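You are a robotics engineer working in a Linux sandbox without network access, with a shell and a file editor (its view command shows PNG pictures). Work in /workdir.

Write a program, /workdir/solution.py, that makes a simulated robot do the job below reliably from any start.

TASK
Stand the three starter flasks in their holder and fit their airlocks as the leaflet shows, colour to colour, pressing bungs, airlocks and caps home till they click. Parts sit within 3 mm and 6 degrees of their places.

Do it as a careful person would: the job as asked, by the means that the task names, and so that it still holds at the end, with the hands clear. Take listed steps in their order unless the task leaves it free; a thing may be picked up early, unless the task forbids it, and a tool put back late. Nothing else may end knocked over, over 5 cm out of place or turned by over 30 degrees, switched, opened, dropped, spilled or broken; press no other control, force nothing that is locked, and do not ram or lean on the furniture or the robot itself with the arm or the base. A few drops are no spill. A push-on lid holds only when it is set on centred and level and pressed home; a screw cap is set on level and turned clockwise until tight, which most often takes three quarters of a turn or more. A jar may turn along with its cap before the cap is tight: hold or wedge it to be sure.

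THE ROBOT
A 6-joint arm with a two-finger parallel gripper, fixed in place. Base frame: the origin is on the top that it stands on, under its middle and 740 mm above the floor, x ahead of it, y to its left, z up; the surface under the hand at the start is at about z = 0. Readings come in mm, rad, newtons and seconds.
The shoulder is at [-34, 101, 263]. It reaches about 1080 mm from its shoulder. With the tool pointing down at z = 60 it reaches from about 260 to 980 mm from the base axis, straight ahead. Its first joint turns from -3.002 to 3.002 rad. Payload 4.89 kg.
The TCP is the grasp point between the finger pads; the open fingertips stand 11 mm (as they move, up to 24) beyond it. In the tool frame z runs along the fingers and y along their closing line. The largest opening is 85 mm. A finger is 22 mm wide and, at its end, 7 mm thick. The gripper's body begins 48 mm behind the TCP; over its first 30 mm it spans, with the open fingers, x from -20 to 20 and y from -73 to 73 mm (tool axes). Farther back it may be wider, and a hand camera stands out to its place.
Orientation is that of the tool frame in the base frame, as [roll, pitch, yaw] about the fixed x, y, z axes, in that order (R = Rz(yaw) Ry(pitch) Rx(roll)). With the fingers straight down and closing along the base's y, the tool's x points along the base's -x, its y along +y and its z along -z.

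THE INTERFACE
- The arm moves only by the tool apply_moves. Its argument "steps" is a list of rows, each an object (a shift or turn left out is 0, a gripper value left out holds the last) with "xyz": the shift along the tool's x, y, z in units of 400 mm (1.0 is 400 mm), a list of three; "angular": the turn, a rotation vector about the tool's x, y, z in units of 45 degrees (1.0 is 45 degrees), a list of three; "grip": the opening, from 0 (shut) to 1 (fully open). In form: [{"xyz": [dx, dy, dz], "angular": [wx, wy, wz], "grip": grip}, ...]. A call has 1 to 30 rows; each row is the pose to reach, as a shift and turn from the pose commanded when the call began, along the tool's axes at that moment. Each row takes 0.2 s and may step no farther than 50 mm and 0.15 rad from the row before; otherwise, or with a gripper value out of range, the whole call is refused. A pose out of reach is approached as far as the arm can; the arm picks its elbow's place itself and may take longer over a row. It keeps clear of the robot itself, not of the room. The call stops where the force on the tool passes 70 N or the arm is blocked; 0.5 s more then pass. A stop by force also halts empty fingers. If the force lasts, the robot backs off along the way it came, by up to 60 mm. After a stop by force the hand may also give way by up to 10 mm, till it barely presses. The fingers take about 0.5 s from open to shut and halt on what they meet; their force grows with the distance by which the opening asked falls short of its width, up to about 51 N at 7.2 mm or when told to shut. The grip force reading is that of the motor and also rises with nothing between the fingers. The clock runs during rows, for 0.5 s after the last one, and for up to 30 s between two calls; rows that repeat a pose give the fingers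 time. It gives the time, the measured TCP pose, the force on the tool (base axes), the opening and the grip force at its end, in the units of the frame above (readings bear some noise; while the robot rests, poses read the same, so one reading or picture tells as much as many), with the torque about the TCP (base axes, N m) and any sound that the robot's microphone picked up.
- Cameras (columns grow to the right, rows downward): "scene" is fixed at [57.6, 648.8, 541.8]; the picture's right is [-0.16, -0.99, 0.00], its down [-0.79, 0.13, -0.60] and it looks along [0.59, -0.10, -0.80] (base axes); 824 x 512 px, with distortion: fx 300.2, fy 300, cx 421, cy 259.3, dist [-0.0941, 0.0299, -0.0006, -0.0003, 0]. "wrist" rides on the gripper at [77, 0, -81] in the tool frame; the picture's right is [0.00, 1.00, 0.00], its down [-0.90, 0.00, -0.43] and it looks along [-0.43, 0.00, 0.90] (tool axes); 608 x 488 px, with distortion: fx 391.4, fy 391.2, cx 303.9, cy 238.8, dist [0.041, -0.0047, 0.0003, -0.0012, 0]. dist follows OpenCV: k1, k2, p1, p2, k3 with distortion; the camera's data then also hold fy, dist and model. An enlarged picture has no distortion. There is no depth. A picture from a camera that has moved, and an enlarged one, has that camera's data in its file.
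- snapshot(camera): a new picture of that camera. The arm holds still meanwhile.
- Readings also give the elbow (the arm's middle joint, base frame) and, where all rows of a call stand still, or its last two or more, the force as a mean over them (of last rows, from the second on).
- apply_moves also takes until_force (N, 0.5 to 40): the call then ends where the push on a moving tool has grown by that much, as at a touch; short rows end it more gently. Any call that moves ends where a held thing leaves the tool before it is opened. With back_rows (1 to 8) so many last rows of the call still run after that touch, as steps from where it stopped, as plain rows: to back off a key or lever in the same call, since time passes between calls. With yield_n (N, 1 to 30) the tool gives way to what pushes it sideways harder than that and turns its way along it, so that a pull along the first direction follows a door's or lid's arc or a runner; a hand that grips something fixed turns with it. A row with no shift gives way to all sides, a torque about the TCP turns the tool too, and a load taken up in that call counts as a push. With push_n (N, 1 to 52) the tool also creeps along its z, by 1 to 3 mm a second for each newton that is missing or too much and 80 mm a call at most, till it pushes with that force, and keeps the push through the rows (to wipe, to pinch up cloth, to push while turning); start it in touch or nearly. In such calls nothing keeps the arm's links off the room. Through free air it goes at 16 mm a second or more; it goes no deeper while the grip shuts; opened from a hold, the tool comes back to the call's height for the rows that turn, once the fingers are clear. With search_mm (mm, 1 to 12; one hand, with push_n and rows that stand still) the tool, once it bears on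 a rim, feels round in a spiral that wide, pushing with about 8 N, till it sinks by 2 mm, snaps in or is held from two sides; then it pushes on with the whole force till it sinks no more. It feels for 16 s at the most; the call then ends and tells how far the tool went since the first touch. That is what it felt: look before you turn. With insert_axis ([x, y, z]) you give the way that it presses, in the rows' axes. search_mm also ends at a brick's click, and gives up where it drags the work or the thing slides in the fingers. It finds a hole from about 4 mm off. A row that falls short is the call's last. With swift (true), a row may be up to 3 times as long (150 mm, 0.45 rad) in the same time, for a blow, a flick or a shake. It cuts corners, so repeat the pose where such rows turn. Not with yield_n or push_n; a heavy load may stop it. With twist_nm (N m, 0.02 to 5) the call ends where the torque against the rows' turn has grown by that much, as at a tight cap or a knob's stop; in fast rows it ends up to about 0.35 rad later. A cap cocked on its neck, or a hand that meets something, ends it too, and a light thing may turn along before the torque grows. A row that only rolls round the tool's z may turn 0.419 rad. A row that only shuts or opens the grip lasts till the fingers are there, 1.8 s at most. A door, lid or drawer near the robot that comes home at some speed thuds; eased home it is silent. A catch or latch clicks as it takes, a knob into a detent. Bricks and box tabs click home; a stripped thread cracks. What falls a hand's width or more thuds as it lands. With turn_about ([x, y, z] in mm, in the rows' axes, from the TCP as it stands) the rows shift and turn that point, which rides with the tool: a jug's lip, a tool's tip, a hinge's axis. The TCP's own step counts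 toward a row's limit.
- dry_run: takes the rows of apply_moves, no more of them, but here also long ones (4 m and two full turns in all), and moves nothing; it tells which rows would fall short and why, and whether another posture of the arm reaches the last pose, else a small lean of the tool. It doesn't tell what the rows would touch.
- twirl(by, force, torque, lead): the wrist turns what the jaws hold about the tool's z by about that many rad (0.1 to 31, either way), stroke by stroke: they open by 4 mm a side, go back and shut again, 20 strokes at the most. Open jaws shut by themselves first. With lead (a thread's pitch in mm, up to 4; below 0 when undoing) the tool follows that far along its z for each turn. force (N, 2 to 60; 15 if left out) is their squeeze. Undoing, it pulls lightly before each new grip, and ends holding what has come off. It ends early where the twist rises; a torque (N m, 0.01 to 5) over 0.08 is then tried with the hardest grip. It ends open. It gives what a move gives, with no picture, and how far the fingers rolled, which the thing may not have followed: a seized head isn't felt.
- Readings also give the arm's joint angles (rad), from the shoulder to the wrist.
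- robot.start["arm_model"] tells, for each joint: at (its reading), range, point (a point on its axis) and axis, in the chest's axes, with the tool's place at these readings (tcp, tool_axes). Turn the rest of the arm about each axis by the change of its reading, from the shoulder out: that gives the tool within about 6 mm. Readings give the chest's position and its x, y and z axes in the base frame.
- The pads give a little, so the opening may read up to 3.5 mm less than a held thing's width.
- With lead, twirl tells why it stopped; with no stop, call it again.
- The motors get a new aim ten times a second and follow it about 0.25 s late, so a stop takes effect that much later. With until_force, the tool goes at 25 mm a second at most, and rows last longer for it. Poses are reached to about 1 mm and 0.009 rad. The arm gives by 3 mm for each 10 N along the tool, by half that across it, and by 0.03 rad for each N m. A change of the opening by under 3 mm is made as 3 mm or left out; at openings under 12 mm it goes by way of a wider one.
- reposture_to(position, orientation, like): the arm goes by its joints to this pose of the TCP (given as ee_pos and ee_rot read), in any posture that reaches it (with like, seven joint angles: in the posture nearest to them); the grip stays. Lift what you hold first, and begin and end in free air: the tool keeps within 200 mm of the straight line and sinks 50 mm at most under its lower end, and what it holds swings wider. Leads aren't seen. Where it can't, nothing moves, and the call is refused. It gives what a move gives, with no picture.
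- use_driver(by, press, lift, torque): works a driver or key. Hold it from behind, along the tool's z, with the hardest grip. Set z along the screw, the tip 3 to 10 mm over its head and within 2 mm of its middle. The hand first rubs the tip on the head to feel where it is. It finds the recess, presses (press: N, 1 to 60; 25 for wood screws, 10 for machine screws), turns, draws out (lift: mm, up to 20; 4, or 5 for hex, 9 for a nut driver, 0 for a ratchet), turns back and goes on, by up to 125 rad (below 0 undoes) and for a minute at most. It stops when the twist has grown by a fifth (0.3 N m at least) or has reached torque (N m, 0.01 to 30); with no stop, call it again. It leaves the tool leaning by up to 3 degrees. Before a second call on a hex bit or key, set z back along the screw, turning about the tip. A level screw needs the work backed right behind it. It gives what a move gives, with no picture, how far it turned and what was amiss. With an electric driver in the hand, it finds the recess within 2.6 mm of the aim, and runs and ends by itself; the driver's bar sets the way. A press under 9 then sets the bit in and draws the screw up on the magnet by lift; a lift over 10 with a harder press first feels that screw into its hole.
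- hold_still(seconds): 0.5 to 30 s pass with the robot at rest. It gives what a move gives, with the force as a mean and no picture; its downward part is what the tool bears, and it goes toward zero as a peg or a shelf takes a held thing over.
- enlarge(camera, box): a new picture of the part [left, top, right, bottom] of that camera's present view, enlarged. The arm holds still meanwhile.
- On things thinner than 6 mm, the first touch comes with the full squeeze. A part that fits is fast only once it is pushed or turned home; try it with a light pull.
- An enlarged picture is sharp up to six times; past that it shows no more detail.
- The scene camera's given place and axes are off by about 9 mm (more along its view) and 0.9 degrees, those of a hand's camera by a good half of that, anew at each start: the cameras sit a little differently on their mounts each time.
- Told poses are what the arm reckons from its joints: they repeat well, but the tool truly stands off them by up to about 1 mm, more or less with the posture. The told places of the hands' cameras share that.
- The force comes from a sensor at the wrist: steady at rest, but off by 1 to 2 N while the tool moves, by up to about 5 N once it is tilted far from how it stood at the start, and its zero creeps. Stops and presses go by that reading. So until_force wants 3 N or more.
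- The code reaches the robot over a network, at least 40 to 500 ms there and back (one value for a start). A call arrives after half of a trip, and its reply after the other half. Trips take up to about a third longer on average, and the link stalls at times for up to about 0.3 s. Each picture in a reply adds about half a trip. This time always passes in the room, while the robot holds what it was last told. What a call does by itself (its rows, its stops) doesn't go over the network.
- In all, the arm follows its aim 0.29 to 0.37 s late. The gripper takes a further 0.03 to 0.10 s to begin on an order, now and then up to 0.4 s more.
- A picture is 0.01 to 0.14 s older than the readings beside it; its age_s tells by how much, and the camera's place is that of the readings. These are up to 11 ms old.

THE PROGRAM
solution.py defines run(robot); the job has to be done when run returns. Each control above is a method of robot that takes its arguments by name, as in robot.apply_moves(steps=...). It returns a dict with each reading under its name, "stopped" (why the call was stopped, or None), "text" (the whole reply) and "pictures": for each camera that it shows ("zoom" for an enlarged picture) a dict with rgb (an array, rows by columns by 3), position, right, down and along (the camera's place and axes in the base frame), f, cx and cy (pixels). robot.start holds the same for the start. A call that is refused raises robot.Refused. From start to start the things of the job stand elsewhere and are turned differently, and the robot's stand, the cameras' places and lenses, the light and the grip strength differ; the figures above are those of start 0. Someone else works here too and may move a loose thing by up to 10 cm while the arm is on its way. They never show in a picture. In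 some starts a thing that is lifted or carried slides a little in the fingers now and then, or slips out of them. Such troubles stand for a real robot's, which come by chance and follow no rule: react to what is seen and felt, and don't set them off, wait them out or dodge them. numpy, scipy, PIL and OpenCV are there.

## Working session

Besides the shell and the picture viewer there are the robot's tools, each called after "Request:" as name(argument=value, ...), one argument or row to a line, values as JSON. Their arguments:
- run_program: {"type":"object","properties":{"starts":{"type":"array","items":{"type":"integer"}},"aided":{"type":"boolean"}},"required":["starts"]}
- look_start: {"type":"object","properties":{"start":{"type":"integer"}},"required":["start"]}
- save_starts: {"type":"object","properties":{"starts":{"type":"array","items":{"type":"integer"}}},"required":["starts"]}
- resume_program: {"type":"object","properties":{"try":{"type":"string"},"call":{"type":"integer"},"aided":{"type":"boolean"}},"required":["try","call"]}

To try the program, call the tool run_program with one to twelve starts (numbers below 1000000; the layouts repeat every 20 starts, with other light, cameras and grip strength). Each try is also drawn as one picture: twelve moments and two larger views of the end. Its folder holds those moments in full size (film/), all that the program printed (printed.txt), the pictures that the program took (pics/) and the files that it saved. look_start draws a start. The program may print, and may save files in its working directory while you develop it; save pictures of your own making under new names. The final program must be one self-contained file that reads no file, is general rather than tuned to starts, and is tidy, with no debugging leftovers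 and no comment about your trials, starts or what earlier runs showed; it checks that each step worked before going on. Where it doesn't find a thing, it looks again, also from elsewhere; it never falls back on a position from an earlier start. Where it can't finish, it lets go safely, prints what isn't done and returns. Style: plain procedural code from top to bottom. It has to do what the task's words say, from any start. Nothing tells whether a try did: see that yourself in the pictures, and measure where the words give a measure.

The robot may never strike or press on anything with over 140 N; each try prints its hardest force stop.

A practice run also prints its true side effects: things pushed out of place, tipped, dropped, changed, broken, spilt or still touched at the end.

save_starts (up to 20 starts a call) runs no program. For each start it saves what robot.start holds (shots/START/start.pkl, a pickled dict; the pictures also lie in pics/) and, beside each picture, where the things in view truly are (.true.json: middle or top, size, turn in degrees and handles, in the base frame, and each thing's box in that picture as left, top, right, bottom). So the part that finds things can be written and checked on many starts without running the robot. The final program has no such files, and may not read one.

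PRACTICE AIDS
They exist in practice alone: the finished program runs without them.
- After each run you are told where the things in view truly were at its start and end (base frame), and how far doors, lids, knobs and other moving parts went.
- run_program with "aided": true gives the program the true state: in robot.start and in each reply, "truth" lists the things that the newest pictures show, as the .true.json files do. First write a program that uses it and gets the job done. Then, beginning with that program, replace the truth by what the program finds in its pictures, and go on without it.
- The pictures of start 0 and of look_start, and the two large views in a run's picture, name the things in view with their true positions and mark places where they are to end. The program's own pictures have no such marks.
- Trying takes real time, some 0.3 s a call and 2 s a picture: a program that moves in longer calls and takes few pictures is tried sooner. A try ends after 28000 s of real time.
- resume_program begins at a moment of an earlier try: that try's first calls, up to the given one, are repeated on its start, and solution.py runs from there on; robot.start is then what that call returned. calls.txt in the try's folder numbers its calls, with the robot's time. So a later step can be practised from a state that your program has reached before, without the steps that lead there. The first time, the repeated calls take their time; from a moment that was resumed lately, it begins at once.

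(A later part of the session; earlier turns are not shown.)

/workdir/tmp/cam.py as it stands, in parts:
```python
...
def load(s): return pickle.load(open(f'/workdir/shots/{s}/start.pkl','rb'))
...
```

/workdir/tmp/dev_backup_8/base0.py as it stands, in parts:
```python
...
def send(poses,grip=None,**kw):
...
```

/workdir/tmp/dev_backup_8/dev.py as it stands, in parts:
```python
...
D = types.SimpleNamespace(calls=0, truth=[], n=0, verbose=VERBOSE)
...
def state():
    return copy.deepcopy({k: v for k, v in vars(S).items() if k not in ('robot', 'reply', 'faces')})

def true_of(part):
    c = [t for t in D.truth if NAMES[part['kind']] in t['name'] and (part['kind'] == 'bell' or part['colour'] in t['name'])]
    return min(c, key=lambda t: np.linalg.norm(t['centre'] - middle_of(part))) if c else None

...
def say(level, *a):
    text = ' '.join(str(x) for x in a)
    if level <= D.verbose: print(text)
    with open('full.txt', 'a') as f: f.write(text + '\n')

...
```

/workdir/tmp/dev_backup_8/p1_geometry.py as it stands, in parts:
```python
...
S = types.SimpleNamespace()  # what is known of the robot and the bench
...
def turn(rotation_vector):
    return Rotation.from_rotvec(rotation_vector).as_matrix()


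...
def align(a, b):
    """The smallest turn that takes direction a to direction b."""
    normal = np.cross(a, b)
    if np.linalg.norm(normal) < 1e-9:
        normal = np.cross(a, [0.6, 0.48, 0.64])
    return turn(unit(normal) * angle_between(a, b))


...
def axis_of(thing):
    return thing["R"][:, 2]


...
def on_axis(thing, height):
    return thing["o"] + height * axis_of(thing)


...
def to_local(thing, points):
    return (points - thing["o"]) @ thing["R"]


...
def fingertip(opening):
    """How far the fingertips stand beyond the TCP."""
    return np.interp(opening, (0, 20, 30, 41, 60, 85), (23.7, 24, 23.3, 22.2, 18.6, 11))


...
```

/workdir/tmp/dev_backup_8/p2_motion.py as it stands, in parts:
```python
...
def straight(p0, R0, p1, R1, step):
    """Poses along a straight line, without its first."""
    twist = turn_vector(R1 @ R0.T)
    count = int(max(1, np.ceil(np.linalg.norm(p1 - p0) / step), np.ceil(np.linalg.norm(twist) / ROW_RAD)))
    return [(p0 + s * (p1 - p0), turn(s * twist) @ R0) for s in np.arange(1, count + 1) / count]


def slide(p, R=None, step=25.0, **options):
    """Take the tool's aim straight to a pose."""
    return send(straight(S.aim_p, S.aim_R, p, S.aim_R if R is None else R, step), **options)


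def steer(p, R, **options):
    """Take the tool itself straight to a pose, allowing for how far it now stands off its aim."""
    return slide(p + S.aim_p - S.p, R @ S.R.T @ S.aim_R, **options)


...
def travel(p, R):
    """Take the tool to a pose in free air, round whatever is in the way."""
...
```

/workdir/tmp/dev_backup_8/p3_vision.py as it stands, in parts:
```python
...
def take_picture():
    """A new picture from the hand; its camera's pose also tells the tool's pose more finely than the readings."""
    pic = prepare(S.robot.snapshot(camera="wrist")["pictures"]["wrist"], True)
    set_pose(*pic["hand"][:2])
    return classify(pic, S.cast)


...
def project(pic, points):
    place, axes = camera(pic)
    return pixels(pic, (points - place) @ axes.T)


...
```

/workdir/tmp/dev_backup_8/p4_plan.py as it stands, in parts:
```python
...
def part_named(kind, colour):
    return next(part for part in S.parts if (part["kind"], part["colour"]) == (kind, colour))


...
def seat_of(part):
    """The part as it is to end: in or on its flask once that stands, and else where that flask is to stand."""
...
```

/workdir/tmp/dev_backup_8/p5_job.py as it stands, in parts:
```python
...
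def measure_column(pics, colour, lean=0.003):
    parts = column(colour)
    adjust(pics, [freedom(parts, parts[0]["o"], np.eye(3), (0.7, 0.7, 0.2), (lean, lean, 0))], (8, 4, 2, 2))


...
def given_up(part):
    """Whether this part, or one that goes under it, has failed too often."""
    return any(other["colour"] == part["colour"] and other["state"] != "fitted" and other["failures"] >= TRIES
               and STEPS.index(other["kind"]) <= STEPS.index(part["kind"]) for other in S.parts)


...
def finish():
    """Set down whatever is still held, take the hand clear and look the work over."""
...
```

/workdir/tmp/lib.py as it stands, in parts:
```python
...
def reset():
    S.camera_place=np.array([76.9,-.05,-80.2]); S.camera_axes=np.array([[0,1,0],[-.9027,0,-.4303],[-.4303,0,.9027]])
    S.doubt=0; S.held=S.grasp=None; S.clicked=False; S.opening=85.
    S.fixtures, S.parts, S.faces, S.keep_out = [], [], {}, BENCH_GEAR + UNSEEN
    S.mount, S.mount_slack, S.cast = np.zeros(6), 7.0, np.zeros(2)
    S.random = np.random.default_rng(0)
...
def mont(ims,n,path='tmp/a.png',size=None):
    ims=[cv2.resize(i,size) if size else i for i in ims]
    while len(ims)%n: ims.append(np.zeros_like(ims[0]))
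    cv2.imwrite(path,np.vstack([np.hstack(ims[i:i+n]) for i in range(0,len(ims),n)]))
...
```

```bash
cd /workdir; python tmp/t99.py '086*' '087*' '088*' '089*' 2>&1 | tail -40; cat tmp/t97.py | head -40; cat tmp/lib.py | head -60
```

```text
red plumb 20 after drop [-0.33 -0.03] [0.8  0.81] end [-0.28  0.12] [0.8  0.53] change [0.47 0.4 ]
red lean 16 after drop [-0.46 -0.11] [0.76 0.75] end [-0.56  0.05] [0.78 1.18] change [0.55 0.76]
yellow plumb 27 after drop [-0.05  0.31] [0.92 1.14] end [-0.05  0.28] [1.   1.15] change [0.62 0.65]
yellow lean 9 after drop [ 0.3  -0.39] [0.91 1.19] end [ 0.17 -0.37] [0.9  1.04] change [0.39 0.39]
blue plumb 28 after drop [-0.82  0.03] [0.76 0.74] end [-0.77 -0.16] [0.82 0.88] change [0.66 0.53]
blue lean 7 after drop [-0.53 -0.14] [0.53 0.45] end [-0.47 -0.2 ] [0.68 0.45] change [0.62 0.13]
086_start1041 yellow [ 4.69  1.8  -2.34  5.    1.41 -3.27  5.    0.   -0.  ]
089_start1060 yellow [ 4.54 -2.    1.47  4.   -2.7   2.18  4.    0.    0.  ]
088_start1054 yellow [28.53  1.06 -2.83  4.    1.06 -2.83  4.   -0.41 -0.  ]
089_start1068 yellow [ 5.22 -1.07  2.74  4.   -0.28  2.13  4.    0.   -0.01]
089_start1068 blue [ 0.13 -1.88 -1.22  0.   -1.88 -1.22  0.   -0.   -0.  ]
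088_start1056 blue [ 0.2  -2.19 -0.43  0.   -1.58 -1.23  0.   -0.    0.  ]
088_start1055 blue [ 0.07 -0.93  0.38  0.    1.46 -1.69  0.    0.   -0.  ]
086_start1039 blue [ 0.2  -1.1   0.87  0.   -1.23  1.86  0.    0.    0.  ]
089_start1070 blue [ 0.28 -2.19 -0.44  0.   -2.19 -0.44  0.   -0.    0.  ]
089_start1065 blue [ 0.16 -1.85 -1.23  0.   -1.85 -1.23  0.   -0.   -0.  ]
086_start1044 blue [ 0.21 -1.24 -1.84  0.   -0.25 -1.97  0.   -0.    0.  ]
089_start1063 red [11.72 -1.22 -0.69  0.   -2.16 -0.43  0.    0.21 -0.  ]
086_start1039 yellow [8.32 2.05 0.79 4.   2.05 0.79 4.   0.21 0.  ]
089_start1063 yellow [4.67 0.54 1.45 4.   1.54 1.45 4.   0.   0.  ]
088_start1049 yellow [ 5.   -2.    0.59  5.   -2.    0.59  5.   -0.01 -0.  ]
086_start1043 red [12.   -0.95  0.18  0.    0.28  2.03  0.    0.2   0.  ]
086_start1038 red [ 0.74 -0.26 -2.02  0.   -1.12 -0.89  0.   -0.01 -0.01]
088_start1050 red [ 0.14 -1.75 -0.99  0.   -1.75 -0.99  0.    0.    0.  ]
089_start1060 red [ 0.22 -1.22  1.57  0.   -0.61  0.78  0.    0.   -0.  ]
089_start1062 red [23.51  0.88  0.25  0.   -0.49  1.92  0.   -0.4   0.  ]
088_start1059 yellow [ 4.62  1.46  1.35  4.    1.46  1.35  4.   -0.    0.  ]
089_start1069 red [23.91 -0.37 -0.93  0.   -0.72 -1.85  0.   -0.4  -0.  ]
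086_start1048 blue [ 0.13 -1.71  0.99  0.   -1.71  0.99  0.   -0.    0.  ]
086_start1047 red [ 0.31 -1.96  0.27  0.   -1.96  0.27  0.   -0.01  0.  ]
089_start1071 red [12.12 -1.88  0.54  0.   -1.88  0.54  0.    0.21  0.  ]
086_start1043 yellow [ 4.3  -1.24  1.04  4.   -1.24  1.04  4.   -0.    0.  ]
088_start1056 yellow [ 4.56 -0.71  0.03  4.   -1.5  -0.57  4.   -0.   -0.  ]
089_start1064 yellow [ 4.25 -0.39  1.53  4.    0.6   1.4   4.   -0.01  0.  ]
086_start1037 yellow [4.66 0.03 1.58 4.   0.03 1.58 4.   0.   0.  ]
089_start1061 yellow [ 4.62  0.38  1.52  5.   -0.12  0.65  5.    0.   -0.  ]
exec(open('/workdir/tmp/lib.py').read())
import glob
def true_holder(H):
    yaw=np.round(yaw_of(H)/(np.pi/2))*np.pi/2; R=turn(yaw*UP); off=R@(-10,7.25,0)
    return dict(H,R=R,o=np.round((H['o']-off)/50)*50+off)
if __name__=='__main__':
  res={k:[] for k in ('red','blue','H','bellred','bellblue','bellyellow')}
  for run in sorted(sum([glob.glob('runs/'+a+'_*') for a in sys.argv[1:]],[])):
    fs=sorted(glob.glob(run+'/log/p*.pkl'))
    if not fs: continue
    raw,st,T=pickle.load(open(fs[-1],'rb')); H=true_holder(st['holder'])
    res['H'].append(np.r_[to_local(H,st['holder']['o'])[:2],np.degrees(turn_vector(st['holder']['R']@H['R'].T))[2]])
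    for c in COLOURS:
        P=[np.array(t['centre'],float) for t in T if t['name'].startswith(c) and t['centre'][2]>72]
        if len(P)<4: continue
        if c!='yellow': res[c].append(to_local(H,np.mean(P,0))[:2]-(pocket_x(c),0))
        B=[np.array(t['centre'],float) for t in T if 'white airlock bell' in t['name'] and np.linalg.norm(t['centre']-P[2])<20]
        if B: res['bell'+c].append(((B[0]-(P[2]+(P[3]-P[2])*8/44))@H['R'])[:2])
  for k,v in res.items():
    v=np.array(v); print(k,len(v),v.mean(0),v.std(0),'norms',np.sort(np.linalg.norm(v[:,:2],axis=1))[-14:])
  print(np.array(sorted(res['red'],key=lambda v:-np.linalg.norm(v)))[:12].T)
import sys,time,pickle,os
os.chdir('/workdir')
for f in ('p1_geometry','p2_motion','p3_vision','p4_plan','p5_job'): exec(compile(open(f'dev/{f}.py').read(),f'dev/{f}.py','exec'))
np.set_printoptions(precision=2,suppress=True,linewidth=200)
def reset():
    S.camera_place=np.array([76.9,-.05,-80.2]); S.camera_axes=np.array([[0,1,0],[-.9027,0,-.4303],[-.4303,0,.9027]])
    S.doubt=0; S.held=S.grasp=None; S.clicked=False; S.opening=85.
    S.fixtures, S.parts, S.faces, S.keep_out = [], [], {}, BENCH_GEAR + UNSEEN
    S.mount, S.mount_slack, S.cast = np.zeros(6), 7.0, np.zeros(2)
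    S.random = np.random.default_rng(0)
PAL=np.array([(0,0,255),(0,255,255),(255,80,0),(255,255,255),(0,120,0),(200,0,200),(0,255,0)],np.uint8)
def overlay(pic,things=None,k=1):
    numbers,faces,looks=draw(pic,known_things() if things is None else things)
    L=cv2.resize(looks[numbers].astype(np.uint8),None,fx=k,fy=k,interpolation=0)
    im=cv2.resize(np.clip(pic['rgb'][:,:,::-1],0,255).astype(np.uint8),None,fx=k,fy=k,interpolation=cv2.INTER_CUBIC)
    e=(cv2.morphologyEx(L,cv2.MORPH_GRADIENT,np.ones((2,2)))>0)
    im[e]=(0,255,0)
    return im
def maps_im(pic):
    return np.clip(pic['maps'][...,:4]@PAL[:4].astype(np.float32)+0.25*pic['rgb'][:,:,::-1],0,255).astype(np.uint8)
def mont(ims,n,path='tmp/a.png',size=None):
    ims=[cv2.resize(i,size) if size else i for i in ims]
    while len(ims)%n: ims.append(np.zeros_like(ims[0]))
    cv2.imwrite(path,np.vstack([np.hstack(ims[i:i+n]) for i in range(0,len(ims),n)]))
S.doubt=0
NAMES={'flask':'taped flask','bung':'bung','airlock':'banded airlock','bell':'bell','cap':'dust cap'}
def true_of(part,T):
    c=[t for t in T if NAMES[part['kind']] in t['name'] and (part['kind']=='bell' or part['colour'] in t['name'])]
    return min(c,key=lambda t:np.linalg.norm(t['centre']-middle_of(part))) if c else None
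def from_truth(T):
    out={}
    for t in T:
        for k,n in NAMES.items():
            if n in t['name'] and (k!='bell' or 'white' in t['name']):
                c=t['name'].split()[0]; c='red' if c=='white' else c
                if k=='airlock':
                    if t['tilt']!=90 or t['centre'][2]!=17: continue
                    a=level(np.radians(t['yaw']-90))
                else:
                    if t['tilt']>0: continue
                    a=UP
                p=new_thing(k,c,np.array(t['centre'])-a*OUTLINE[k][0][-1]/2,align(UP,a)); p['flat']=True
                out[(t['name'],tuple(t['centre']))]=p
    return list(out.values())
def load_run(run):
    reset(); L=pickle.load(open(f'runs/{run}/log.pkl','rb')); pics=[]; T=[]
    for tag,raw,S.p,S.R,S.width,tr in L:
        pics.append(prepare(raw,tag!='scene')); T+=tr or []
    fit,S.holder=find_holder(pics[:1]); pics=pics[2:]
    grid=to_world(S.holder,grid_of((-380,-300),(400,180),0,10.))
    S.cast=np.median(top_view(pics,[chroma(p) for p in pics],grid).reshape(-1,2),0)-TABLE_CHROMA
    for p in pics: classify(p,S.cast)
    o=S.holder['o']
    fit,S.holder=find_holder(pics,o[:2]-260,o[:2]+260,4.)
    adjust(pics,[on_table(S.holder)],(14,10,6,3,2),True); S.mount_slack=2
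    return pics,T
def load_pic(run,call):
    raw,st,T=pickle.load(open(f'runs/{run}/log/p{call:04d}.pkl','rb'))
    S.faces={}; vars(S).update(st)
    return classify(prepare(raw,True),S.cast),T
```

```bash
cd /workdir; ls runs/091_start2014; ls runs/091_start2014/pics | tail -30; tail -5 runs/091_start2014/calls.txt; cat runs/091_start2014/pics/$(ls runs/091_start2014/pics | grep json | tail -3 | head -1) | head -40; ls tmp/t11*.py
```

```text
calls.txt
film
film.png
pics
printed.txt
solution.py
280_wrist.json
280_wrist.png
289_wrist.json
289_wrist.png
291_wrist.json
291_wrist.png
298_wrist.json
298_wrist.png
311_wrist.json
311_wrist.png
313_wrist.json
313_wrist.png
320_wrist.json
320_wrist.png
329_wrist.json
329_wrist.png
331_wrist.json
331_wrist.png
338_wrist.json
338_wrist.png
347_wrist.json
347_wrist.png
350_wrist.json
350_wrist.png
357_wrist.json
357_wrist.png
366_wrist.json
366_wrist.png
368_wrist.json
368_wrist.png
322 569.1 s apply_moves
323 571.0 s apply_moves
324 571.1 s snapshot
325 573.2 s apply_moves
326 573.4 s snapshot
{"position": [221.6, 476.9, 348.7], "right": [0.4999, -0.8661, 0.0004], "down": [-0.6871, -0.3963, 0.609], "along": [-0.5272, -0.3048, -0.7931], "f": 391.4, "cx": 303.9, "cy": 238.8, "fy": 391.2, "dist": [0.041, -0.0047, 0.0003, -0.0012, 0], "model": "radial", "age_s": 0.111}tmp/t11.py
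tmp/t110.py
tmp/t111.py
tmp/t112.py
```

```bash
cd /workdir; cat > tmp/t113.py <<'E'
exec(open('/workdir/tmp/lib.py').read())
import glob,json
reset()
ims=[]
for run in sorted(glob.glob('runs/09[01]_*')):
    fs=sorted(glob.glob(run+'/pics/*_wrist.json'))
    j=json.load(open(fs[-14])); im=cv2.imread(fs[-14].replace('.json','.png'))
    R=np.array([j['right'],j['down'],j['along']]).T@S.camera_axes
    print(run[5:],fs[-14][-15:],np.array(j['position'])-R@S.camera_place,'closing yaw',round(np.degrees(np.arctan2(R[1,1],R[0,1])))%180,'z',R[:,2])
    c=im[150:350,204:404].copy(); cv2.putText(c,run[-4:],(2,12),0,0.45,(0,0,255)); ims.append(c)
mont(ims,6)
E
python tmp/t113.py
```

```text
090_start2000 /261_wrist.json [184.95 508.27 319.06] closing yaw 135 z [ 0.05 -0.07 -1.  ]
090_start2001 /265_wrist.json [ 744.27 -268.41  320.19] closing yaw 53 z [ 0.07  0.05 -1.  ]
090_start2002 /394_wrist.json [ 271.07 -204.22  222.31] closing yaw 135 z [0.61 0.61 0.5 ]
090_start2003 /267_wrist.json [179.86 504.26 320.75] closing yaw 165 z [ 0.06 -0.06 -1.  ]
090_start2004 /309_wrist.json [ 732.58 -276.43  320.38] closing yaw 127 z [ 0.23  0.17 -0.96]
090_start2005 /288_wrist.json [143.44 549.36 323.22] closing yaw 60 z [-0.13  0.04 -0.99]
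090_start2006 /288_wrist.json [131.06 555.4  322.42] closing yaw 173 z [ 0.05 -0.06 -1.  ]
090_start2007 /261_wrist.json [161.51 569.23 318.56] closing yaw 120 z [-0.29 -0.25 -0.92]
090_start2008 /272_wrist.json [231. 557. 319.] closing yaw 142 z [ 0.06 -0.07 -1.  ]
090_start2009 /280_wrist.json [ 844.56 -269.26  319.43] closing yaw 23 z [ 0.06  0.05 -1.  ]
090_start2010 /272_wrist.json [132.17 558.28 321.86] closing yaw 0 z [ 0.05 -0.07 -1.  ]
090_start2011 /281_wrist.json [242.96 563.79 321.73] closing yaw 120 z [-0.13 -0.17 -0.98]
091_start2012 /255_wrist.json [ 268.09 -351.99  321.02] closing yaw 30 z [-0.05  0.05 -1.  ]
091_start2013 /260_wrist.json [ 504.74 -183.9   320.97] closing yaw 23 z [-0.06 -0.05 -1.  ]
091_start2014 /289_wrist.json [109.   576.27 312.91] closing yaw 45 z [ 0.34 -0.34 -0.88]
091_start2015 /268_wrist.json [260.34 536.18 320.08] closing yaw 60 z [-0.3   0.15 -0.94]
091_start2016 /258_wrist.json [192.65 549.78 322.17] closing yaw 67 z [-0.15  0.02 -0.99]
091_start2017 /272_wrist.json [143.67 541.59 322.56] closing yaw 37 z [-0.08  0.11 -0.99]
091_start2018 /255_wrist.json [132.27 505.81 321.52] closing yaw 37 z [ 0.05 -0.06 -1.  ]
091_start2019 /295_wrist.json [184.32 557.99 322.65] closing yaw 0 z [ 0.05 -0.07 -1.  ]
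091_start2020 /293_wrist.json [182.14 507.55 319.95] closing yaw 136 z [ 0.05 -0.08 -1.  ]
091_start2021 /272_wrist.json [ 744.79 -270.1   321.92] closing yaw 60 z [ 0.06  0.06 -1.  ]
091_start2022 /380_wrist.json [ 365.48 -221.25  192.6 ] closing yaw 23 z [-0.38  0.92 -0.  ]
091_start2023 /283_wrist.json [183.27 503.17 322.49] closing yaw 0 z [ 0.05 -0.06 -1.  ]
```

View /workdir/tmp/a.png

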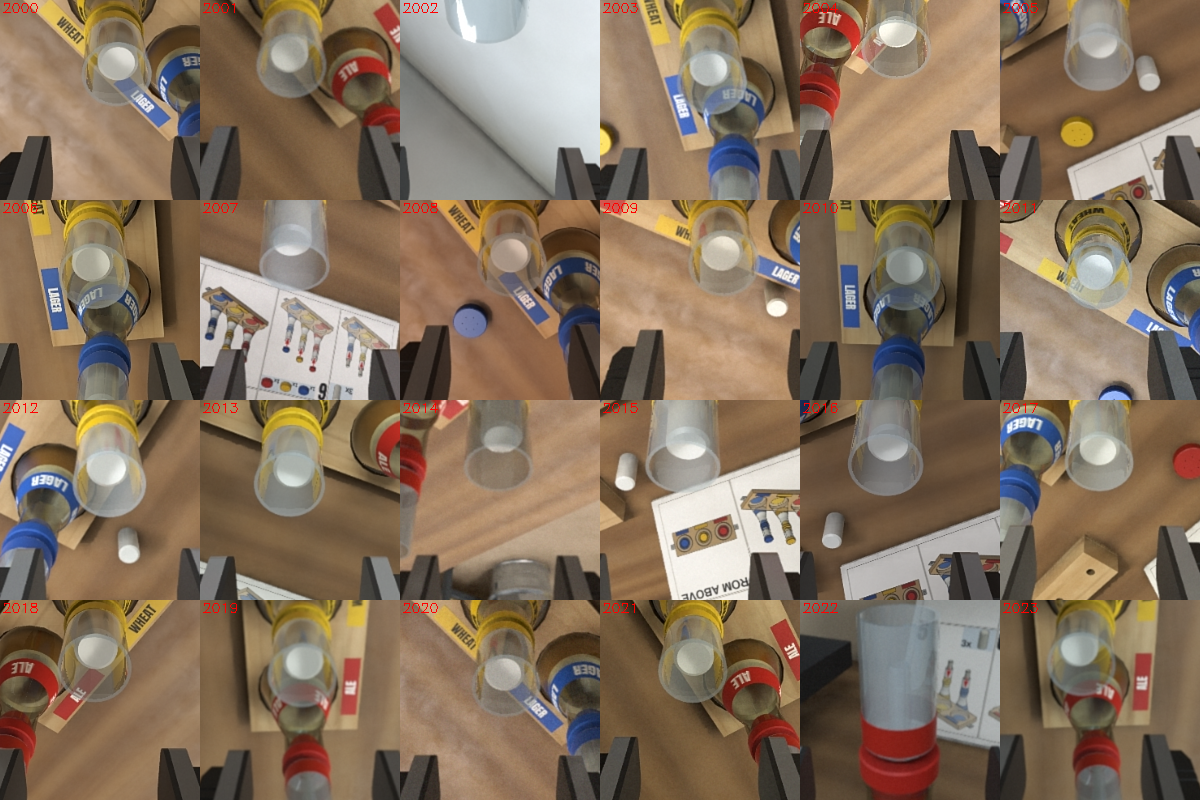

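```bash
cd /workdir; sed -n 1,330p dev/p3_vision.py
```

```text
# ---------------------------------------------------------------- pictures

# How a face looks. The first four are told by their colour; "glass" may look like anything.
LOOKS = ("red", "yellow", "blue", "grey", "bare", "glass", "hidden")
GREY, BARE, GLASS, HIDDEN = range(3, 7)
TABLE_CHROMA = np.array([0.27, 0.30])
MOUNT_DOUBT = np.array([5, 5, 9, 0.012, 0.012, 0.012])  # how far the hand's camera may sit off its told pose


def prepare(raw, on_hand):
    """A picture without distortion, with its camera's data."""
    lens = np.array([[raw["f"], 0, raw["cx"]], [0, raw.get("fy", raw["f"]), raw["cy"]], [0, 0, 1]], float)
    size = raw["rgb"].shape[1::-1]
    u, v = cv2.initUndistortRectifyMap(lens, np.array(raw.get("dist", [0] * 5), float), None, lens, size, cv2.CV_32F)
    left, _, right = np.linalg.svd(np.array([raw["right"], raw["down"], raw["along"]], float))
    axes, place = left @ right, np.array(raw["position"], float)
    tool = axes.T @ S.camera_axes
    return {"rgb": cv2.remap(raw["rgb"].astype(np.float32), u, v, cv2.INTER_CUBIC, None, cv2.BORDER_REPLICATE),
            "outside": (u < 1) | (v < 1) | (u > size[0] - 2) | (v > size[1] - 2),
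            "f": lens.diagonal()[:2], "centre": lens[:2, 2], "place": place, "axes": axes,
            "hand": (place - tool @ S.camera_place, tool, S.width) if on_hand else None}


def chroma(pic):
    rgb = np.log(np.maximum(cv2.GaussianBlur(pic["rgb"], (0, 0), 0.7), 0) + 4)
    return rgb[..., :2] - rgb[..., 1:]


def classify(pic, cast):
    """Add, for each look, a map from 0 to 1 of where the picture shows it."""
    u, v = np.moveaxis(chroma(pic) - cast, -1, 0)
    light = cv2.GaussianBlur(pic["rgb"].max(-1), (0, 0), 0.7)
    lit = (light - 28) / 16
    margins = [np.minimum.reduce([(u - v - 0.3) / 0.2, (u - 0.35) / 0.2, lit]),
               np.minimum.reduce([(v - u - 0.3) / 0.2, (0.33 + 0.06 * v - u) / 0.08, lit]),
               np.minimum.reduce([(-u - v - 0.33) / 0.14, lit]),
               np.minimum.reduce([(0.35 - u - v) / 0.14, (0.11 + u + v) / 0.1, (0.2 - abs(u - v)) / 0.1, (light - 55) / 25])]
    pic["maps"] = np.stack([np.clip(m + 0.5, 0, 1) for m in margins], -1).astype(np.float32)
    pic["light"] = light
    return pic


def take_picture():
    """A new picture from the hand; its camera's pose also tells the tool's pose more finely than the readings."""
    pic = prepare(S.robot.snapshot(camera="wrist")["pictures"]["wrist"], True)
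    set_pose(*pic["hand"][:2])
    return classify(pic, S.cast)


def camera(pic):
    """The place of a picture's camera, and its right, down and along as rows."""
    if pic["hand"] is None:
        return pic["place"], pic["axes"]
    return pic["place"] + S.mount[:3] @ pic["axes"], turn(S.mount[3:]).T @ pic["axes"]


def pixels(pic, seen):
    """Where points that are given in the camera's axes show in the picture."""
    return pic["centre"] + pic["f"] * seen[..., :2] / np.maximum(seen[..., 2:], 8)


def project(pic, points):
    place, axes = camera(pic)
    return pixels(pic, (points - place) @ axes.T)


def at_height(pic, pixel, z):
    """The point at height z that shows at a pixel."""
    place, axes = camera(pic)
    ray = np.r_[(pixel - pic["centre"]) / pic["f"], 1] @ axes
    return place + ray * (z - place[2]) / min(ray[2], -1e-3)


def sample(image, points, outside=0):
    points = points.astype(np.float32)
    return cv2.remap(image, points[..., 0], points[..., 1], cv2.INTER_LINEAR, None, cv2.BORDER_CONSTANT, outside)


def corners(low, high):
    return np.array([(x, y, z) for x in (low[0], high[0]) for y in (low[1], high[1]) for z in (low[2], high[2])], float)


def faces_of(thing):
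    """The convex pieces of a thing as (points in its own axes, look)."""
    key = thing["kind"], thing["colour"]
    if key not in S.faces:
        if thing["kind"] == "holder":
            faces = [(circle(29.4, POCKET_FLOOR + 0.2, 48) + (pocket_x(c), 0, 0), c) for c in COLOURS]
            faces += [(corners((-36, -67, HOLDER_TOP), (36, -49, HOLDER_TOP)) + (pocket_x(c), 0, 0), c) for c in COLOURS]
            faces += [(corners((164, -17, 0), (188, 17, 8)) * (side, 1, 1), "glass") for side in (-1, 1)]
        elif thing["kind"] == "stand":
            faces = [(corners(STAND_SIZE * (-0.5, -0.5, 0), STAND_SIZE * (0.5, 0.5, 1)), "bare")]
        elif thing["kind"] == "leaflet":
            sheet = corners((-LEAFLET_WIDTH / 2, 0, 0), (LEAFLET_WIDTH / 2, 0, LEAFLET_LENGTH))
            faces = [(sheet @ turn([-LEAFLET_LEAN, 0, 0]).T, "grey")]
        else:
            faces = [(np.vstack([circle(r0, h0, 40), circle(r1, h1, 40)]), thing["colour"] if look == "colour" else look)
                     for h0, r0, h1, r1, look in CONES[thing["kind"]]]
        S.faces[key] = [(points, LOOKS.index(look)) for points, look in faces]
    return S.faces[key]


def fill(image, outline, value):
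    cv2.fillConvexPoly(image, np.round(np.clip(outline, -2e4, 2e4) * 16).astype(np.int32), value, cv2.LINE_8, 4)


def hull_order(points):
    return cv2.convexHull(points.astype(np.float32), returnPoints=False)[:, 0]


def hand_mask(pic):
    """Where a picture shows nothing, or the robot's own fingers."""
    mask = pic["outside"].astype(np.uint8)
    if pic["hand"] is not None:
        p, R, width = pic["hand"]
        y, z, slack = width / 2, fingertip(width), S.mount_slack
        pad = np.vstack([corners((-11 - slack, y - slack, z - 39), (11 + slack, y + 7 + slack, z + slack / 2)),
                         corners((-8 - slack, y, z - 39), (8 + slack, y + 14 + slack, z - 10))])
        link = np.vstack([corners((-12 - slack, y + 4, z - 42), (12 + slack, y + 15 + slack, z - 34)),
                          corners((-15 - slack, y + 10, z - 58), (15 + slack, y + 30 + slack, z - 46)),
                          corners((-19 - slack, y / 2 + 4, -56), (19 + slack, y / 2 + 20, -50))])
        for piece in (pad, link):
            for side in (-1, 1):
                outline = project(pic, p + (piece * (1, side, 1)) @ R.T)
                fill(mask, outline[hull_order(outline)], 1)
    return mask > 0


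def outlines(pic, things):
    """The things' faces in a picture, farthest first, as (thing, look, outline in pixels, outline in space)."""
    place, axes = camera(pic)
    size = np.array(pic["outside"].shape[::-1])
    found = []
    for thing in things:
        squash = min(S.width / 39, 1) if thing is S.held and thing["kind"] == "bung" else 1
        for points, look in faces_of(thing):
            points = to_world(thing, points * (1, squash, 1))
            seen = (points - place) @ axes.T
            flat = pixels(pic, seen)
            if seen[:, 2].max() > 20 and np.all(flat.max(0) > 0) and np.all(flat.min(0) < size):
                order = hull_order(flat)
                depth = np.linalg.norm(points.mean(0) - place) + 1e4 * (thing["kind"] not in CONES)
                found.append((depth, thing, look, flat[order], points[order]))
    return [face[1:] for face in sorted(found, key=lambda face: -face[0])]


def draw(pic, things):
    """The picture as it is expected: the number of the face at each pixel, the faces, and each number's look."""
    faces = outlines(pic, things)
    numbers = np.zeros(pic["outside"].shape, np.uint8)
    for number, (_, _, outline, _) in enumerate(faces, 1):
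        fill(numbers, outline, number)
    numbers[hand_mask(pic)] = len(faces) + 1
    return numbers, faces, np.array([BARE] + [face[1] for face in faces] + [HIDDEN])


# ---------------------------------------------------------------- measuring by edges

def find_edges(pic, drawing, things, reach):
    """Points on the things' expected edges, the edges' normals, and how far out along these they really show."""
    numbers, faces, looks = drawing
    ours = np.array([False] + [any(face[0] is thing for thing in things) for face in faces] + [False])

    def number_at(points):
        return cv2.remap(numbers, points[None].astype(np.float32), None, cv2.INTER_NEAREST, None,
                         cv2.BORDER_CONSTANT, len(faces) + 1)[0]

    found = []
    for number in np.flatnonzero(ours):
        _, look, outline, points = faces[number - 1]
        sides = np.roll(outline, -1, 0) - outline
        ends = np.cumsum(np.linalg.norm(sides, axis=1))
        if ends[-1] < 8:
            continue
        steps = np.arange(0.5, ends[-1], max(2.5, ends[-1] / 150))
        side = np.searchsorted(ends, steps)
        share = (ends[side] - steps) / np.linalg.norm(sides[side], axis=1)
        points = share[:, None] * points[side] + (1 - share[:, None]) * np.roll(points, -1, 0)[side]
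        flat, normal = project(pic, points), unit(sides[side] @ [[0, -1], [1, 0]])
        beyond = number_at(flat + 2.2 * normal)
        keep = number_at(flat - 0.8 * normal) == number
        keep &= (looks[beyond] != look) | ((look == GREY) & ~ours[beyond])
        keep &= (look < BARE) | (ours[beyond] & (looks[beyond] < BARE))
        for distance in (2.2, 3 + reach, -3 - reach):
            keep &= looks[number_at(flat + distance * normal)] != HIDDEN
        found.append((points[keep], normal[keep], np.full(keep.sum(), look), looks[beyond][keep]))
    if sum(len(face[0]) for face in found) < 6:
        return np.zeros((0, 3)), np.zeros((0, 2)), np.zeros(0)
    points, normal, inner, outer = (np.concatenate(column) for column in zip(*found))

    sign = (inner[:, None] == np.arange(4)).astype(float) - (outer[:, None] == np.arange(4))
    return locate_edges(pic, pic["maps"], sign, (inner == GREY) & (outer >= GREY), points, normal, reach)


def finger_edges(pic, reach):
    """The same for the far sides and the ends of the finger pads."""
    p, R, width = pic["hand"]
    y, z = width / 2, fingertip(width)
    points, normals = [], []
    for side in (-1, 1):
        middle = project(pic, p + R @ (0, side * y, z - 15))
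        for a, b in (((-11, side * y, z - 30), (-11, side * y, z - 7)), ((-5, side * y, z), (5, side * y, z))):
            points.append(p + np.linspace(a, b, 10) @ R.T)
            first, last = project(pic, points[-1][[0, -1]])
            normal = unit((last - first) @ [[0, -1], [1, 0]])
            normals += [normal * np.sign(normal @ (first - middle))] * 10
    dark = np.clip(3 - 4 * pic["light"] / np.median(pic["light"]), 0, 1)
    return locate_edges(pic, dark, np.ones((40, 1)), np.zeros(40, bool), np.vstack(points), np.array(normals), reach)


def locate_edges(pic, maps, sign, pale, points, normal, reach):
    """Search along each normal for the step down in a signed sum of maps; at pale points any contrast counts too."""
    flat = project(pic, points)
    along = np.arange(-reach - 3, reach + 3.1, 0.5)

    def steps_in(image):
        profile = sample(image, flat[:, None] + along[:, None] * normal[:, None])
        total = np.cumsum(profile.reshape(len(flat), len(along), -1), 1)
        return (2 * total[:, 6:-6] - total[:, :-12] - total[:, 12:]) / 6

    step = np.sum(steps_in(maps) * sign[:, None], -1)
    contrast = np.linalg.norm(steps_in(pic["rgb"]), axis=-1) / (sample(pic["light"], flat[None]).T + 20)
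    step[pale] = 0.2 * step[pale] + 0.9 * (contrast / (contrast + 0.12))[pale]
    best = np.argmax(step * (1 - 0.3 * (along[6:-6] / reach) ** 2), 1)
    offset = along[6:-6][best] + 0.25

    # The edge lies where the colour is half way between those on its two sides.
    rgb = sample(pic["rgb"], flat[:, None] + (offset[:, None] + np.arange(-3, 3.1, 0.5))[..., None] * normal[:, None])
    inside, outside = rgb[:, :3].mean(1, keepdims=True), rgb[:, -3:].mean(1, keepdims=True)
    mix = np.sum((rgb - outside) * (inside - outside), -1) / (np.sum((inside - outside) ** 2, -1) + 1)
    fine = 0.5 * np.clip(mix[:, 2:-2], -0.2, 1.2).sum(1) - 2.25
    keep = step[np.arange(len(best)), best] > 0.35
    return points[keep], normal[keep], (offset + np.clip(fine, -1.5, 1.5))[keep]


def freedom(things, pivot, frame, shifts, turns):
    """Things that move as one: by about these shifts along a frame's axes, and these turns about them at a pivot."""
    return {"things": things, "pivot": np.array(pivot, float), "frame": frame,
            "spread": np.r_[np.broadcast_to(shifts, 3), np.broadcast_to(turns, 3)] + 1e-6}


def adjust(pics, groups, reaches=(10, 5, 3, 2), calibrate=False):
    """Move the groups, and the camera on its mount if asked, till their edges fit; gives each one's fitting points.

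    The fingers' edges help with the camera only once it is nearly right, since they are so close to it."""
    spread = np.concatenate([group["spread"] for group in groups] + [calibrate * MOUNT_DOUBT + 1e-6])
    moved = np.r_[np.zeros(6 * len(groups)), calibrate * S.mount]
    others = [thing for thing in known_things() if not any(thing is t for g in groups for t in g["things"])]
    fitting = np.zeros(len(groups), int)
    for reach in reaches:
        rows, offsets, weights, owners = [], [], [], []
        for pic in pics:
            place, axes = camera(pic)
            drawing = draw(pic, others + [thing for group in groups for thing in group["things"]])
            edges = [find_edges(pic, drawing, group["things"], reach) for group in groups]
            if calibrate and reach < 7:
                edges.append(finger_edges(pic, 2 * reach))
            for i, (points, normal, offset) in enumerate(edges):
                seen = (points - place) @ axes.T
                normal = normal * pic["f"] / seen[:, 2:]
                slope = np.c_[normal, -np.sum(normal * seen[:, :2], 1) / seen[:, 2]]
                row = np.zeros((len(points), len(spread)))
                if i < len(groups):
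                    lever, frame = points - groups[i]["pivot"], groups[i]["frame"]
                    row[:, 6 * i:6 * i + 6] = np.c_[slope @ axes @ frame, np.cross(lever, slope @ axes) @ frame]
                row[:, -6:] = -np.c_[slope, np.cross(seen, slope)]
                rows.append(row * spread)
                offsets.append(offset)
                weights.append(np.full(len(points), 4 / (1 + len(points) / 40)))
                owners.append(np.full(len(points), i))
        rows, offsets, weights, owners = (np.concatenate(column) for column in (rows, offsets, weights, owners))
        misfit = 0 * offsets
        for tolerance in np.geomspace(reach, max(0.7, reach / 5), 6):
            weighted = rows.T * weights / (1 + (misfit / tolerance) ** 2) ** 2
            step = np.linalg.solve(weighted @ rows + np.eye(len(spread)), weighted @ offsets - moved / spread)
            misfit = offsets - rows @ step
        step *= spread
        moved += step
        for i, group in enumerate(groups):
            shift, twist = group["frame"] @ step[6 * i:6 * i + 3], turn(group["frame"] @ step[6 * i + 3:6 * i + 6])
            for thing in group["things"]:
                thing["o"] = group["pivot"] + shift + twist @ (thing["o"] - group["pivot"])
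                thing["R"] = twist @ thing["R"]
            group["pivot"] = group["pivot"] + shift
            fitting[i] = np.sum(abs(misfit[owners == i]) < 1.2)
        if calibrate:
            S.mount = moved[-6:].copy()
    return fitting


# ---------------------------------------------------------------- finding things

def top_view(pics, images, grid):
    """The mean of the pictures' images at the points of a grid in space; 0 where none of them sees."""
    total, count = 0, 0
    for pic, image in zip(pics, images):
        flat = project(pic, grid)
        seen = 1 - sample(hand_mask(pic).astype(np.float32), flat, 1)[..., None]
        total, count = total + seen * sample(image, flat).reshape(*grid.shape[:2], -1), count + seen
    return (total / np.maximum(count, 1)).astype(np.float32)


def best_match(view, grid, pattern, radius, yaws):
    """The place and turn at which a pattern fits all layers of a top view best, and how well."""
    cell = np.linalg.norm(grid[1, 0] - grid[0, 0])
    x, y = np.mgrid[-int(radius / cell):int(radius / cell) + 1, -int(radius / cell):int(radius / cell) + 1] * cell
    best = (-np.inf,)
    for yaw in yaws:
        weights = pattern(x * np.cos(yaw) + y * np.sin(yaw), y * np.cos(yaw) - x * np.sin(yaw))
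        fits = [cv2.filter2D(view[..., i], -1, w.astype(np.float32), borderType=cv2.BORDER_CONSTANT)
                for i, w in enumerate(weights)]
        fit = np.prod(np.maximum(fits, 0.02), 0) ** (1 / len(fits))
        if fit.max() > best[0]:
            best = fit.max(), grid[np.unravel_index(fit.argmax(), fit.shape)] * (1, 1, 0), yaw
    return best


def share(region):
    return region / max(region.sum(), 1)


def holder_pattern(x, y):
    weights = []
    for colour in COLOURS:
        radius, along = np.hypot(x - pocket_x(colour), y), abs(x - pocket_x(colour))
        label = (along < 36) & (abs(y + 58) < 9)
        around = ((radius > 35) & (radius < 44)) | ((along < 50) & (abs(y + 79) < 6)) | ((abs(along - 50) < 7) & (abs(y + 58) < 9))
        weights.append((share(radius < 29) + share(label) - 2 * share(around)) / 2)
```

```bash
cd /workdir; cat build.sh; cat > tmp/x_nudge.py <<'E'

def top_look(part, tag):
    seat = seat_of(part)
    axis = axis_of(seat)
    pics = [take_picture()]
    measure_column(pics, part['colour'])
    seat = seat_of(part)
    c = project(pics[0], on_axis(seat, 42))
    z = S.robot.enlarge(camera='wrist', box=[int(c[0] - 70), int(c[1] - 70), int(c[0] + 70), int(c[1] + 70)])
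    t = true_of(part); a = true_of(part_named('airlock', part['colour']))
    say(0, tag, D.calls, 'true bell - airlock', t and a and np.array(t['centre']) - a['centre'] - 8 * axis, t and t['tilt'], 'px', c)

def experiment():
    part = part_named('bell', 'yellow')
    seat = seat_of(part); axis = axis_of(seat)
    top = on_axis(seat, 42)
    # look straight down the airlock
    R0 = align(-S.R[:, 2], axis) @ S.R
    p = top + 110 * axis
    Rv = R0 @ turn([0, -0.30, 0])
    travel(top + 190 * axis - Rv @ S.camera_place, Rv)
    say(0, 'cam', to_local(seat, S.p + S.R @ S.camera_place))
    top_look(part, 'first')
    look = S.aim_p, S.aim_R
    for trial, (dx, dy, twist) in enumerate([(2, 0, 0), (-2, 0, 0), (0, 2, 0), (0, -2, 0), (2, 0, 0.25), (-2, 0, 0.25)]):
        seat = seat_of(part); axis = axis_of(seat); top = on_axis(seat, 42)
        S.opening = 30
        tip = np.array([0, 15 + 5, fingertip(30)])
        start = top - R0 @ (np.array([dx, dy, 0]) / 2)
        slide(start + 40 * axis - R0 @ tip, R0)
        take_picture()
        steer(start + 22 * axis - R0 @ tip, R0)
        rest = S.force
        if not steer(start + 3 * axis - R0 @ tip, R0, until_force=3):
            say(0, 'met', to_local(seat, S.p + S.R @ tip), S.force - rest)
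        else:
            for k in range(10):
                slide(S.aim_p - 0.7 * axis)
                say(1, '  down', to_local(seat, S.p + S.R @ tip), (S.force - rest) @ S.R)
                if (S.force - rest) @ axis > 2: break
            p0, Rr = S.aim_p, S.aim_R
            pivot = p0 + Rr @ tip
            poses = []
            for k, s in enumerate((0.5, 1, 0, -1, 0, 1, 0, -1, -0.5, 0)):
                T = turn(s * twist * axis)
                poses.append((pivot + T @ (p0 - pivot) + Rr @ np.array([dx, dy, 0]) * (k + 1) / 10, T @ Rr))
            send(straight(p0, Rr, *poses[0], 5) + [q for a, b in zip(poses, poses[1:]) for q in straight(*a, *b, 5)])
            say(0, '  dragged', (dx, dy, twist), 'world', Rr @ np.array([dx, dy, 0]), to_local(seat, S.p + S.R @ tip), (S.force - rest) @ S.R)
            take_picture()
        slide(S.aim_p + 3 * axis, step=0.7)
        slide(S.aim_p + 40 * axis)
        slide(*look)
        top_look(part, 'after')
E
./build.sh 1 /workdir/runs/089_start1060/log/c0233.pkl tmp/x_nudge.py; grep -n "== fit" runs/089_start1060/full.txt | tail -7
```

```text
#!/bin/bash
# build.sh            -> final program
# build.sh V [RESUME] [EXTRA] -> with development hooks
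cd /workdir
cat dev/p1_geometry.py dev/p2_motion.py dev/p3_vision.py dev/p4_plan.py dev/p5_job.py > solution.py
if [ -n "$1" ]; then
  echo -e "\nVERBOSE = $1\nRESUME = '$2'" >> solution.py
  cat dev/dev.py >> solution.py
  if [ -n "$3" ]; then cat $3 >> solution.py; fi
fi
python -c "import ast;ast.parse(open('solution.py').read())"
214:== fit red airlock red call 178 t 379.3 cpu 75
236:== fit bell blue call 198 t 426.2 cpu 79
256:== fit bell yellow call 214 t 452.5 cpu 80
279:== fit bell red call 233 t 482.7 cpu 81
303:== fit blue cap blue call 253 t 515.5 cpu 82
323:== fit yellow cap yellow call 270 t 544.4 cpu 84
342:== fit red cap red call 286 t 573.1 cpu 85
```

Request:
resume_program(
  try="089_start1060",
  call=233,
  aided=true,
)

```text
start 1060: the program crashed; ended at 484 s after 3 calls; force stops 0; side effects: none; picture: runs/095_start1060/film.png
truly, at the start (base frame, mm): red taped flask middle [358.0, 443.0, 70.0], turned -66.0 degrees; white airlock bell middle [355.0, 734.0, 21.0], turned -94.0 degrees; yellow taped flask middle [48.0, 235.0, 70.0], turned -85.0 degrees; white airlock bell middle [190.0, 725.0, 21.0], turned 113.0 degrees; blue taped flask middle [355.0, 239.0, 70.0], turned -109.0 degrees; white airlock bell middle [253.0, 834.0, 21.0], turned 175.0 degrees; red bung middle [307.0, 884.0, 16.0], turned -151.0 degrees; red banded airlock middle [29.0, 585.0, 17.0], turned -156.0 degrees; red dust cap middle [117.0, 711.0, 6.0], turned 88.0 degrees; yellow bung middle [126.0, 875.0, 16.0], turned -176.0 degrees; yellow banded airlock middle [68.0, 434.0, 17.0], turned -171.0 degrees; yellow dust cap middle [182.0, 780.0, 6.0], turned -75.0 degrees; blue bung middle [91.0, 615.0, 16.0], turned -131.0 degrees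; blue banded airlock middle [197.0, 612.0, 25.0], turned -57.0 degrees; blue dust cap middle [193.0, 852.0, 6.0], turned 75.0 degrees
truly, at the end (base frame, mm): red taped flask middle [193.0, 382.0, 76.0], turned -62.0 degrees; white airlock bell middle [355.0, 734.0, 21.0], turned -94.0 degrees; yellow taped flask middle [192.0, 494.0, 78.0], turned -31.0 degrees; white airlock bell middle [190.0, 725.0, 21.0], turned 113.0 degrees; blue taped flask middle [193.0, 598.0, 76.0], turned -57.0 degrees; white airlock bell middle [253.0, 834.0, 21.0], turned 175.0 degrees; red bung middle [193.0, 382.0, 142.0], turned 112.0 degrees; red banded airlock middle [319.0, 492.0, 17.0], turned 88.0 degrees; red dust cap middle [117.0, 711.0, 6.0], turned 88.0 degrees; yellow bung middle [189.0, 498.0, 144.0], turned 169.0 degrees; yellow banded airlock middle [65.0, 434.0, 17.0], turned -177.0 degrees; yellow dust cap middle [182.0, 780.0, 6.0], turned -75.0 degrees; blue bung middle [193.0, 598.0, 142.0], turned -141.0 degrees; blue banded airlock middle [193.0, 598.0, 178.0], turned -38.0 degrees; blue dust cap middle [193.0, 852.0, 6.0], turned 75.0 degrees
cam [ -3.4  -1.5 257.4]
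Traceback (most recent call last):
  File "solution.py", line 1883, in run
    (experiment if "experiment" in globals() else lambda: (work(), finish()))()
    ~~~~~~~~~~~~~~~~~~~~~~~~~~~~~~~~~~~~~~~~~~~~~~~~~~~~~~~~~~~~~~~~~~~~~~~~~^^
  File "solution.py", line 1924, in experiment
    top_look(part, 'first')
    ~~~~~~~~^^^^^^^^^^^^^^^
  File "solution.py", line 1910, in top_look
    z = S.robot.enlarge(camera='wrist', box=[int(c[0] - 70), int(c[1] - 70), int(c[0] + 70), int(c[1] + 70)])
  File "solution.py", line 1806, in call
    reply = getattr(self.r, name)(**kw)
Refused: -176 is not a number from 0 to 488
```

```bash
cd /workdir; python - <<'E'
s=open('tmp/x_nudge.py').read()
s=s.replace("turn([0, -0.30, 0])","turn([0, 0.40, 0])").replace("top + 190 * axis - Rv","top + 210 * axis - Rv")
s=s.replace("def experiment():","_given_up = given_up\ndef given_up(part):\n    return part['colour'] != 'yellow' or part['kind'] == 'cap' or _given_up(part)\n\ndef finish():\n    pickle.dump(state(), open(f'log/c{D.calls:04d}.pkl', 'wb')); say(0, 'checkpoint', D.calls)\n    experiment()\n\ndef experiment():")
open('tmp/x_nudge.py','w').write(s)
E
./build.sh 0 "" tmp/x_nudge.py
```

```text
(no output)
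```

Request:
run_program(
  starts=[1073],
  aided=true,
)

```text
start 1073: the program crashed; ended at 199 s after 96 calls; force stops 0; side effects: none; picture: runs/096_start1073/film.png
truly, at the start (base frame, mm): red taped flask middle [454.0, -373.0, 70.0], turned 126.0 degrees; white airlock bell middle [853.0, -164.0, 21.0], turned 16.0 degrees; yellow taped flask middle [347.0, -58.0, 70.0], turned 53.0 degrees; white airlock bell middle [583.0, -59.0, 21.0], turned -167.0 degrees; blue taped flask middle [249.0, -245.0, 70.0], turned -23.0 degrees; white airlock bell middle [861.0, -274.0, 21.0], turned 100.0 degrees; red bung middle [680.0, -389.0, 16.0], turned 139.0 degrees; red banded airlock middle [658.0, -45.0, 17.0], turned -41.0 degrees; red dust cap middle [663.0, -299.0, 6.0], turned -72.0 degrees; yellow bung middle [824.0, -409.0, 16.0], turned 103.0 degrees; yellow banded airlock middle [691.0, -133.0, 17.0], turned 74.0 degrees; yellow dust cap middle [779.0, -340.0, 6.0], turned 35.0 degrees; blue bung middle [728.0, -211.0, 16.0], turned -170.0 degrees; blue banded airlock middle [806.0, -90.0, 17.0], turned 172.0 degrees; blue dust cap middle [841.0, 59.0, 6.0], turned -59.0 degrees; airlock leaflet middle [487.0, 129.0, 133.0], turned -4.0 degrees
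truly, at the end (base frame, mm): red taped flask middle [454.0, -373.0, 70.0], turned 126.0 degrees; white airlock bell middle [501.0, -183.0, 187.0], turned -9.0 degrees; yellow taped flask middle [493.0, -191.0, 78.0], turned -31.0 degrees; white airlock bell middle [583.0, -59.0, 21.0], turned -167.0 degrees; blue taped flask middle [249.0, -245.0, 70.0], turned -23.0 degrees; white airlock bell middle [861.0, -274.0, 21.0], turned 100.0 degrees; red bung middle [680.0, -389.0, 16.0], turned 139.0 degrees; red banded airlock middle [658.0, -45.0, 17.0], turned -41.0 degrees; red dust cap middle [663.0, -299.0, 6.0], turned -72.0 degrees; yellow bung middle [497.0, -187.0, 144.0], turned 103.0 degrees; yellow banded airlock middle [499.0, -185.0, 179.0], turned -117.0 degrees; yellow dust cap middle [779.0, -340.0, 6.0], turned 35.0 degrees; blue bung middle [728.0, -211.0, 16.0], turned -170.0 degrees; blue banded airlock middle [806.0, -90.0, 17.0], turned 172.0 degrees; blue dust cap middle [841.0, 59.0, 6.0], turned -59.0 degrees; airlock leaflet middle [487.0, 129.0, 133.0], turned -4.0 degrees
checkpoint 95
  LEANT 96 ['the upper arm leant on something, up to 70 N']
Traceback (most recent call last):
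  File "solution.py", line 1885, in run
    _run(robot)
    ~~~~^^^^^^^
  File "solution.py", line 1786, in run
    finish()
    ~~~~~~^^
  File "solution.py", line 1920, in finish
    experiment()
    ~~~~~~~~~~^^
  File "solution.py", line 1930, in experiment
    travel(top + 210 * axis - Rv @ S.camera_place, Rv)
    ~~~~~~^^^^^^^^^^^^^^^^^^^^^^^^^^^^^^^^^^^^^^^^^^^^
  File "solution.py", line 481, in travel
    raise Trouble(f"the arm was stopped on its way ({S.reply['stopped'] or 'out of reach'})")
<run_path>.Trouble: the arm was stopped on its way (stopped in row 4: the arm was blocked (upper arm on something outside); the commanded pose is now the measured one)
```

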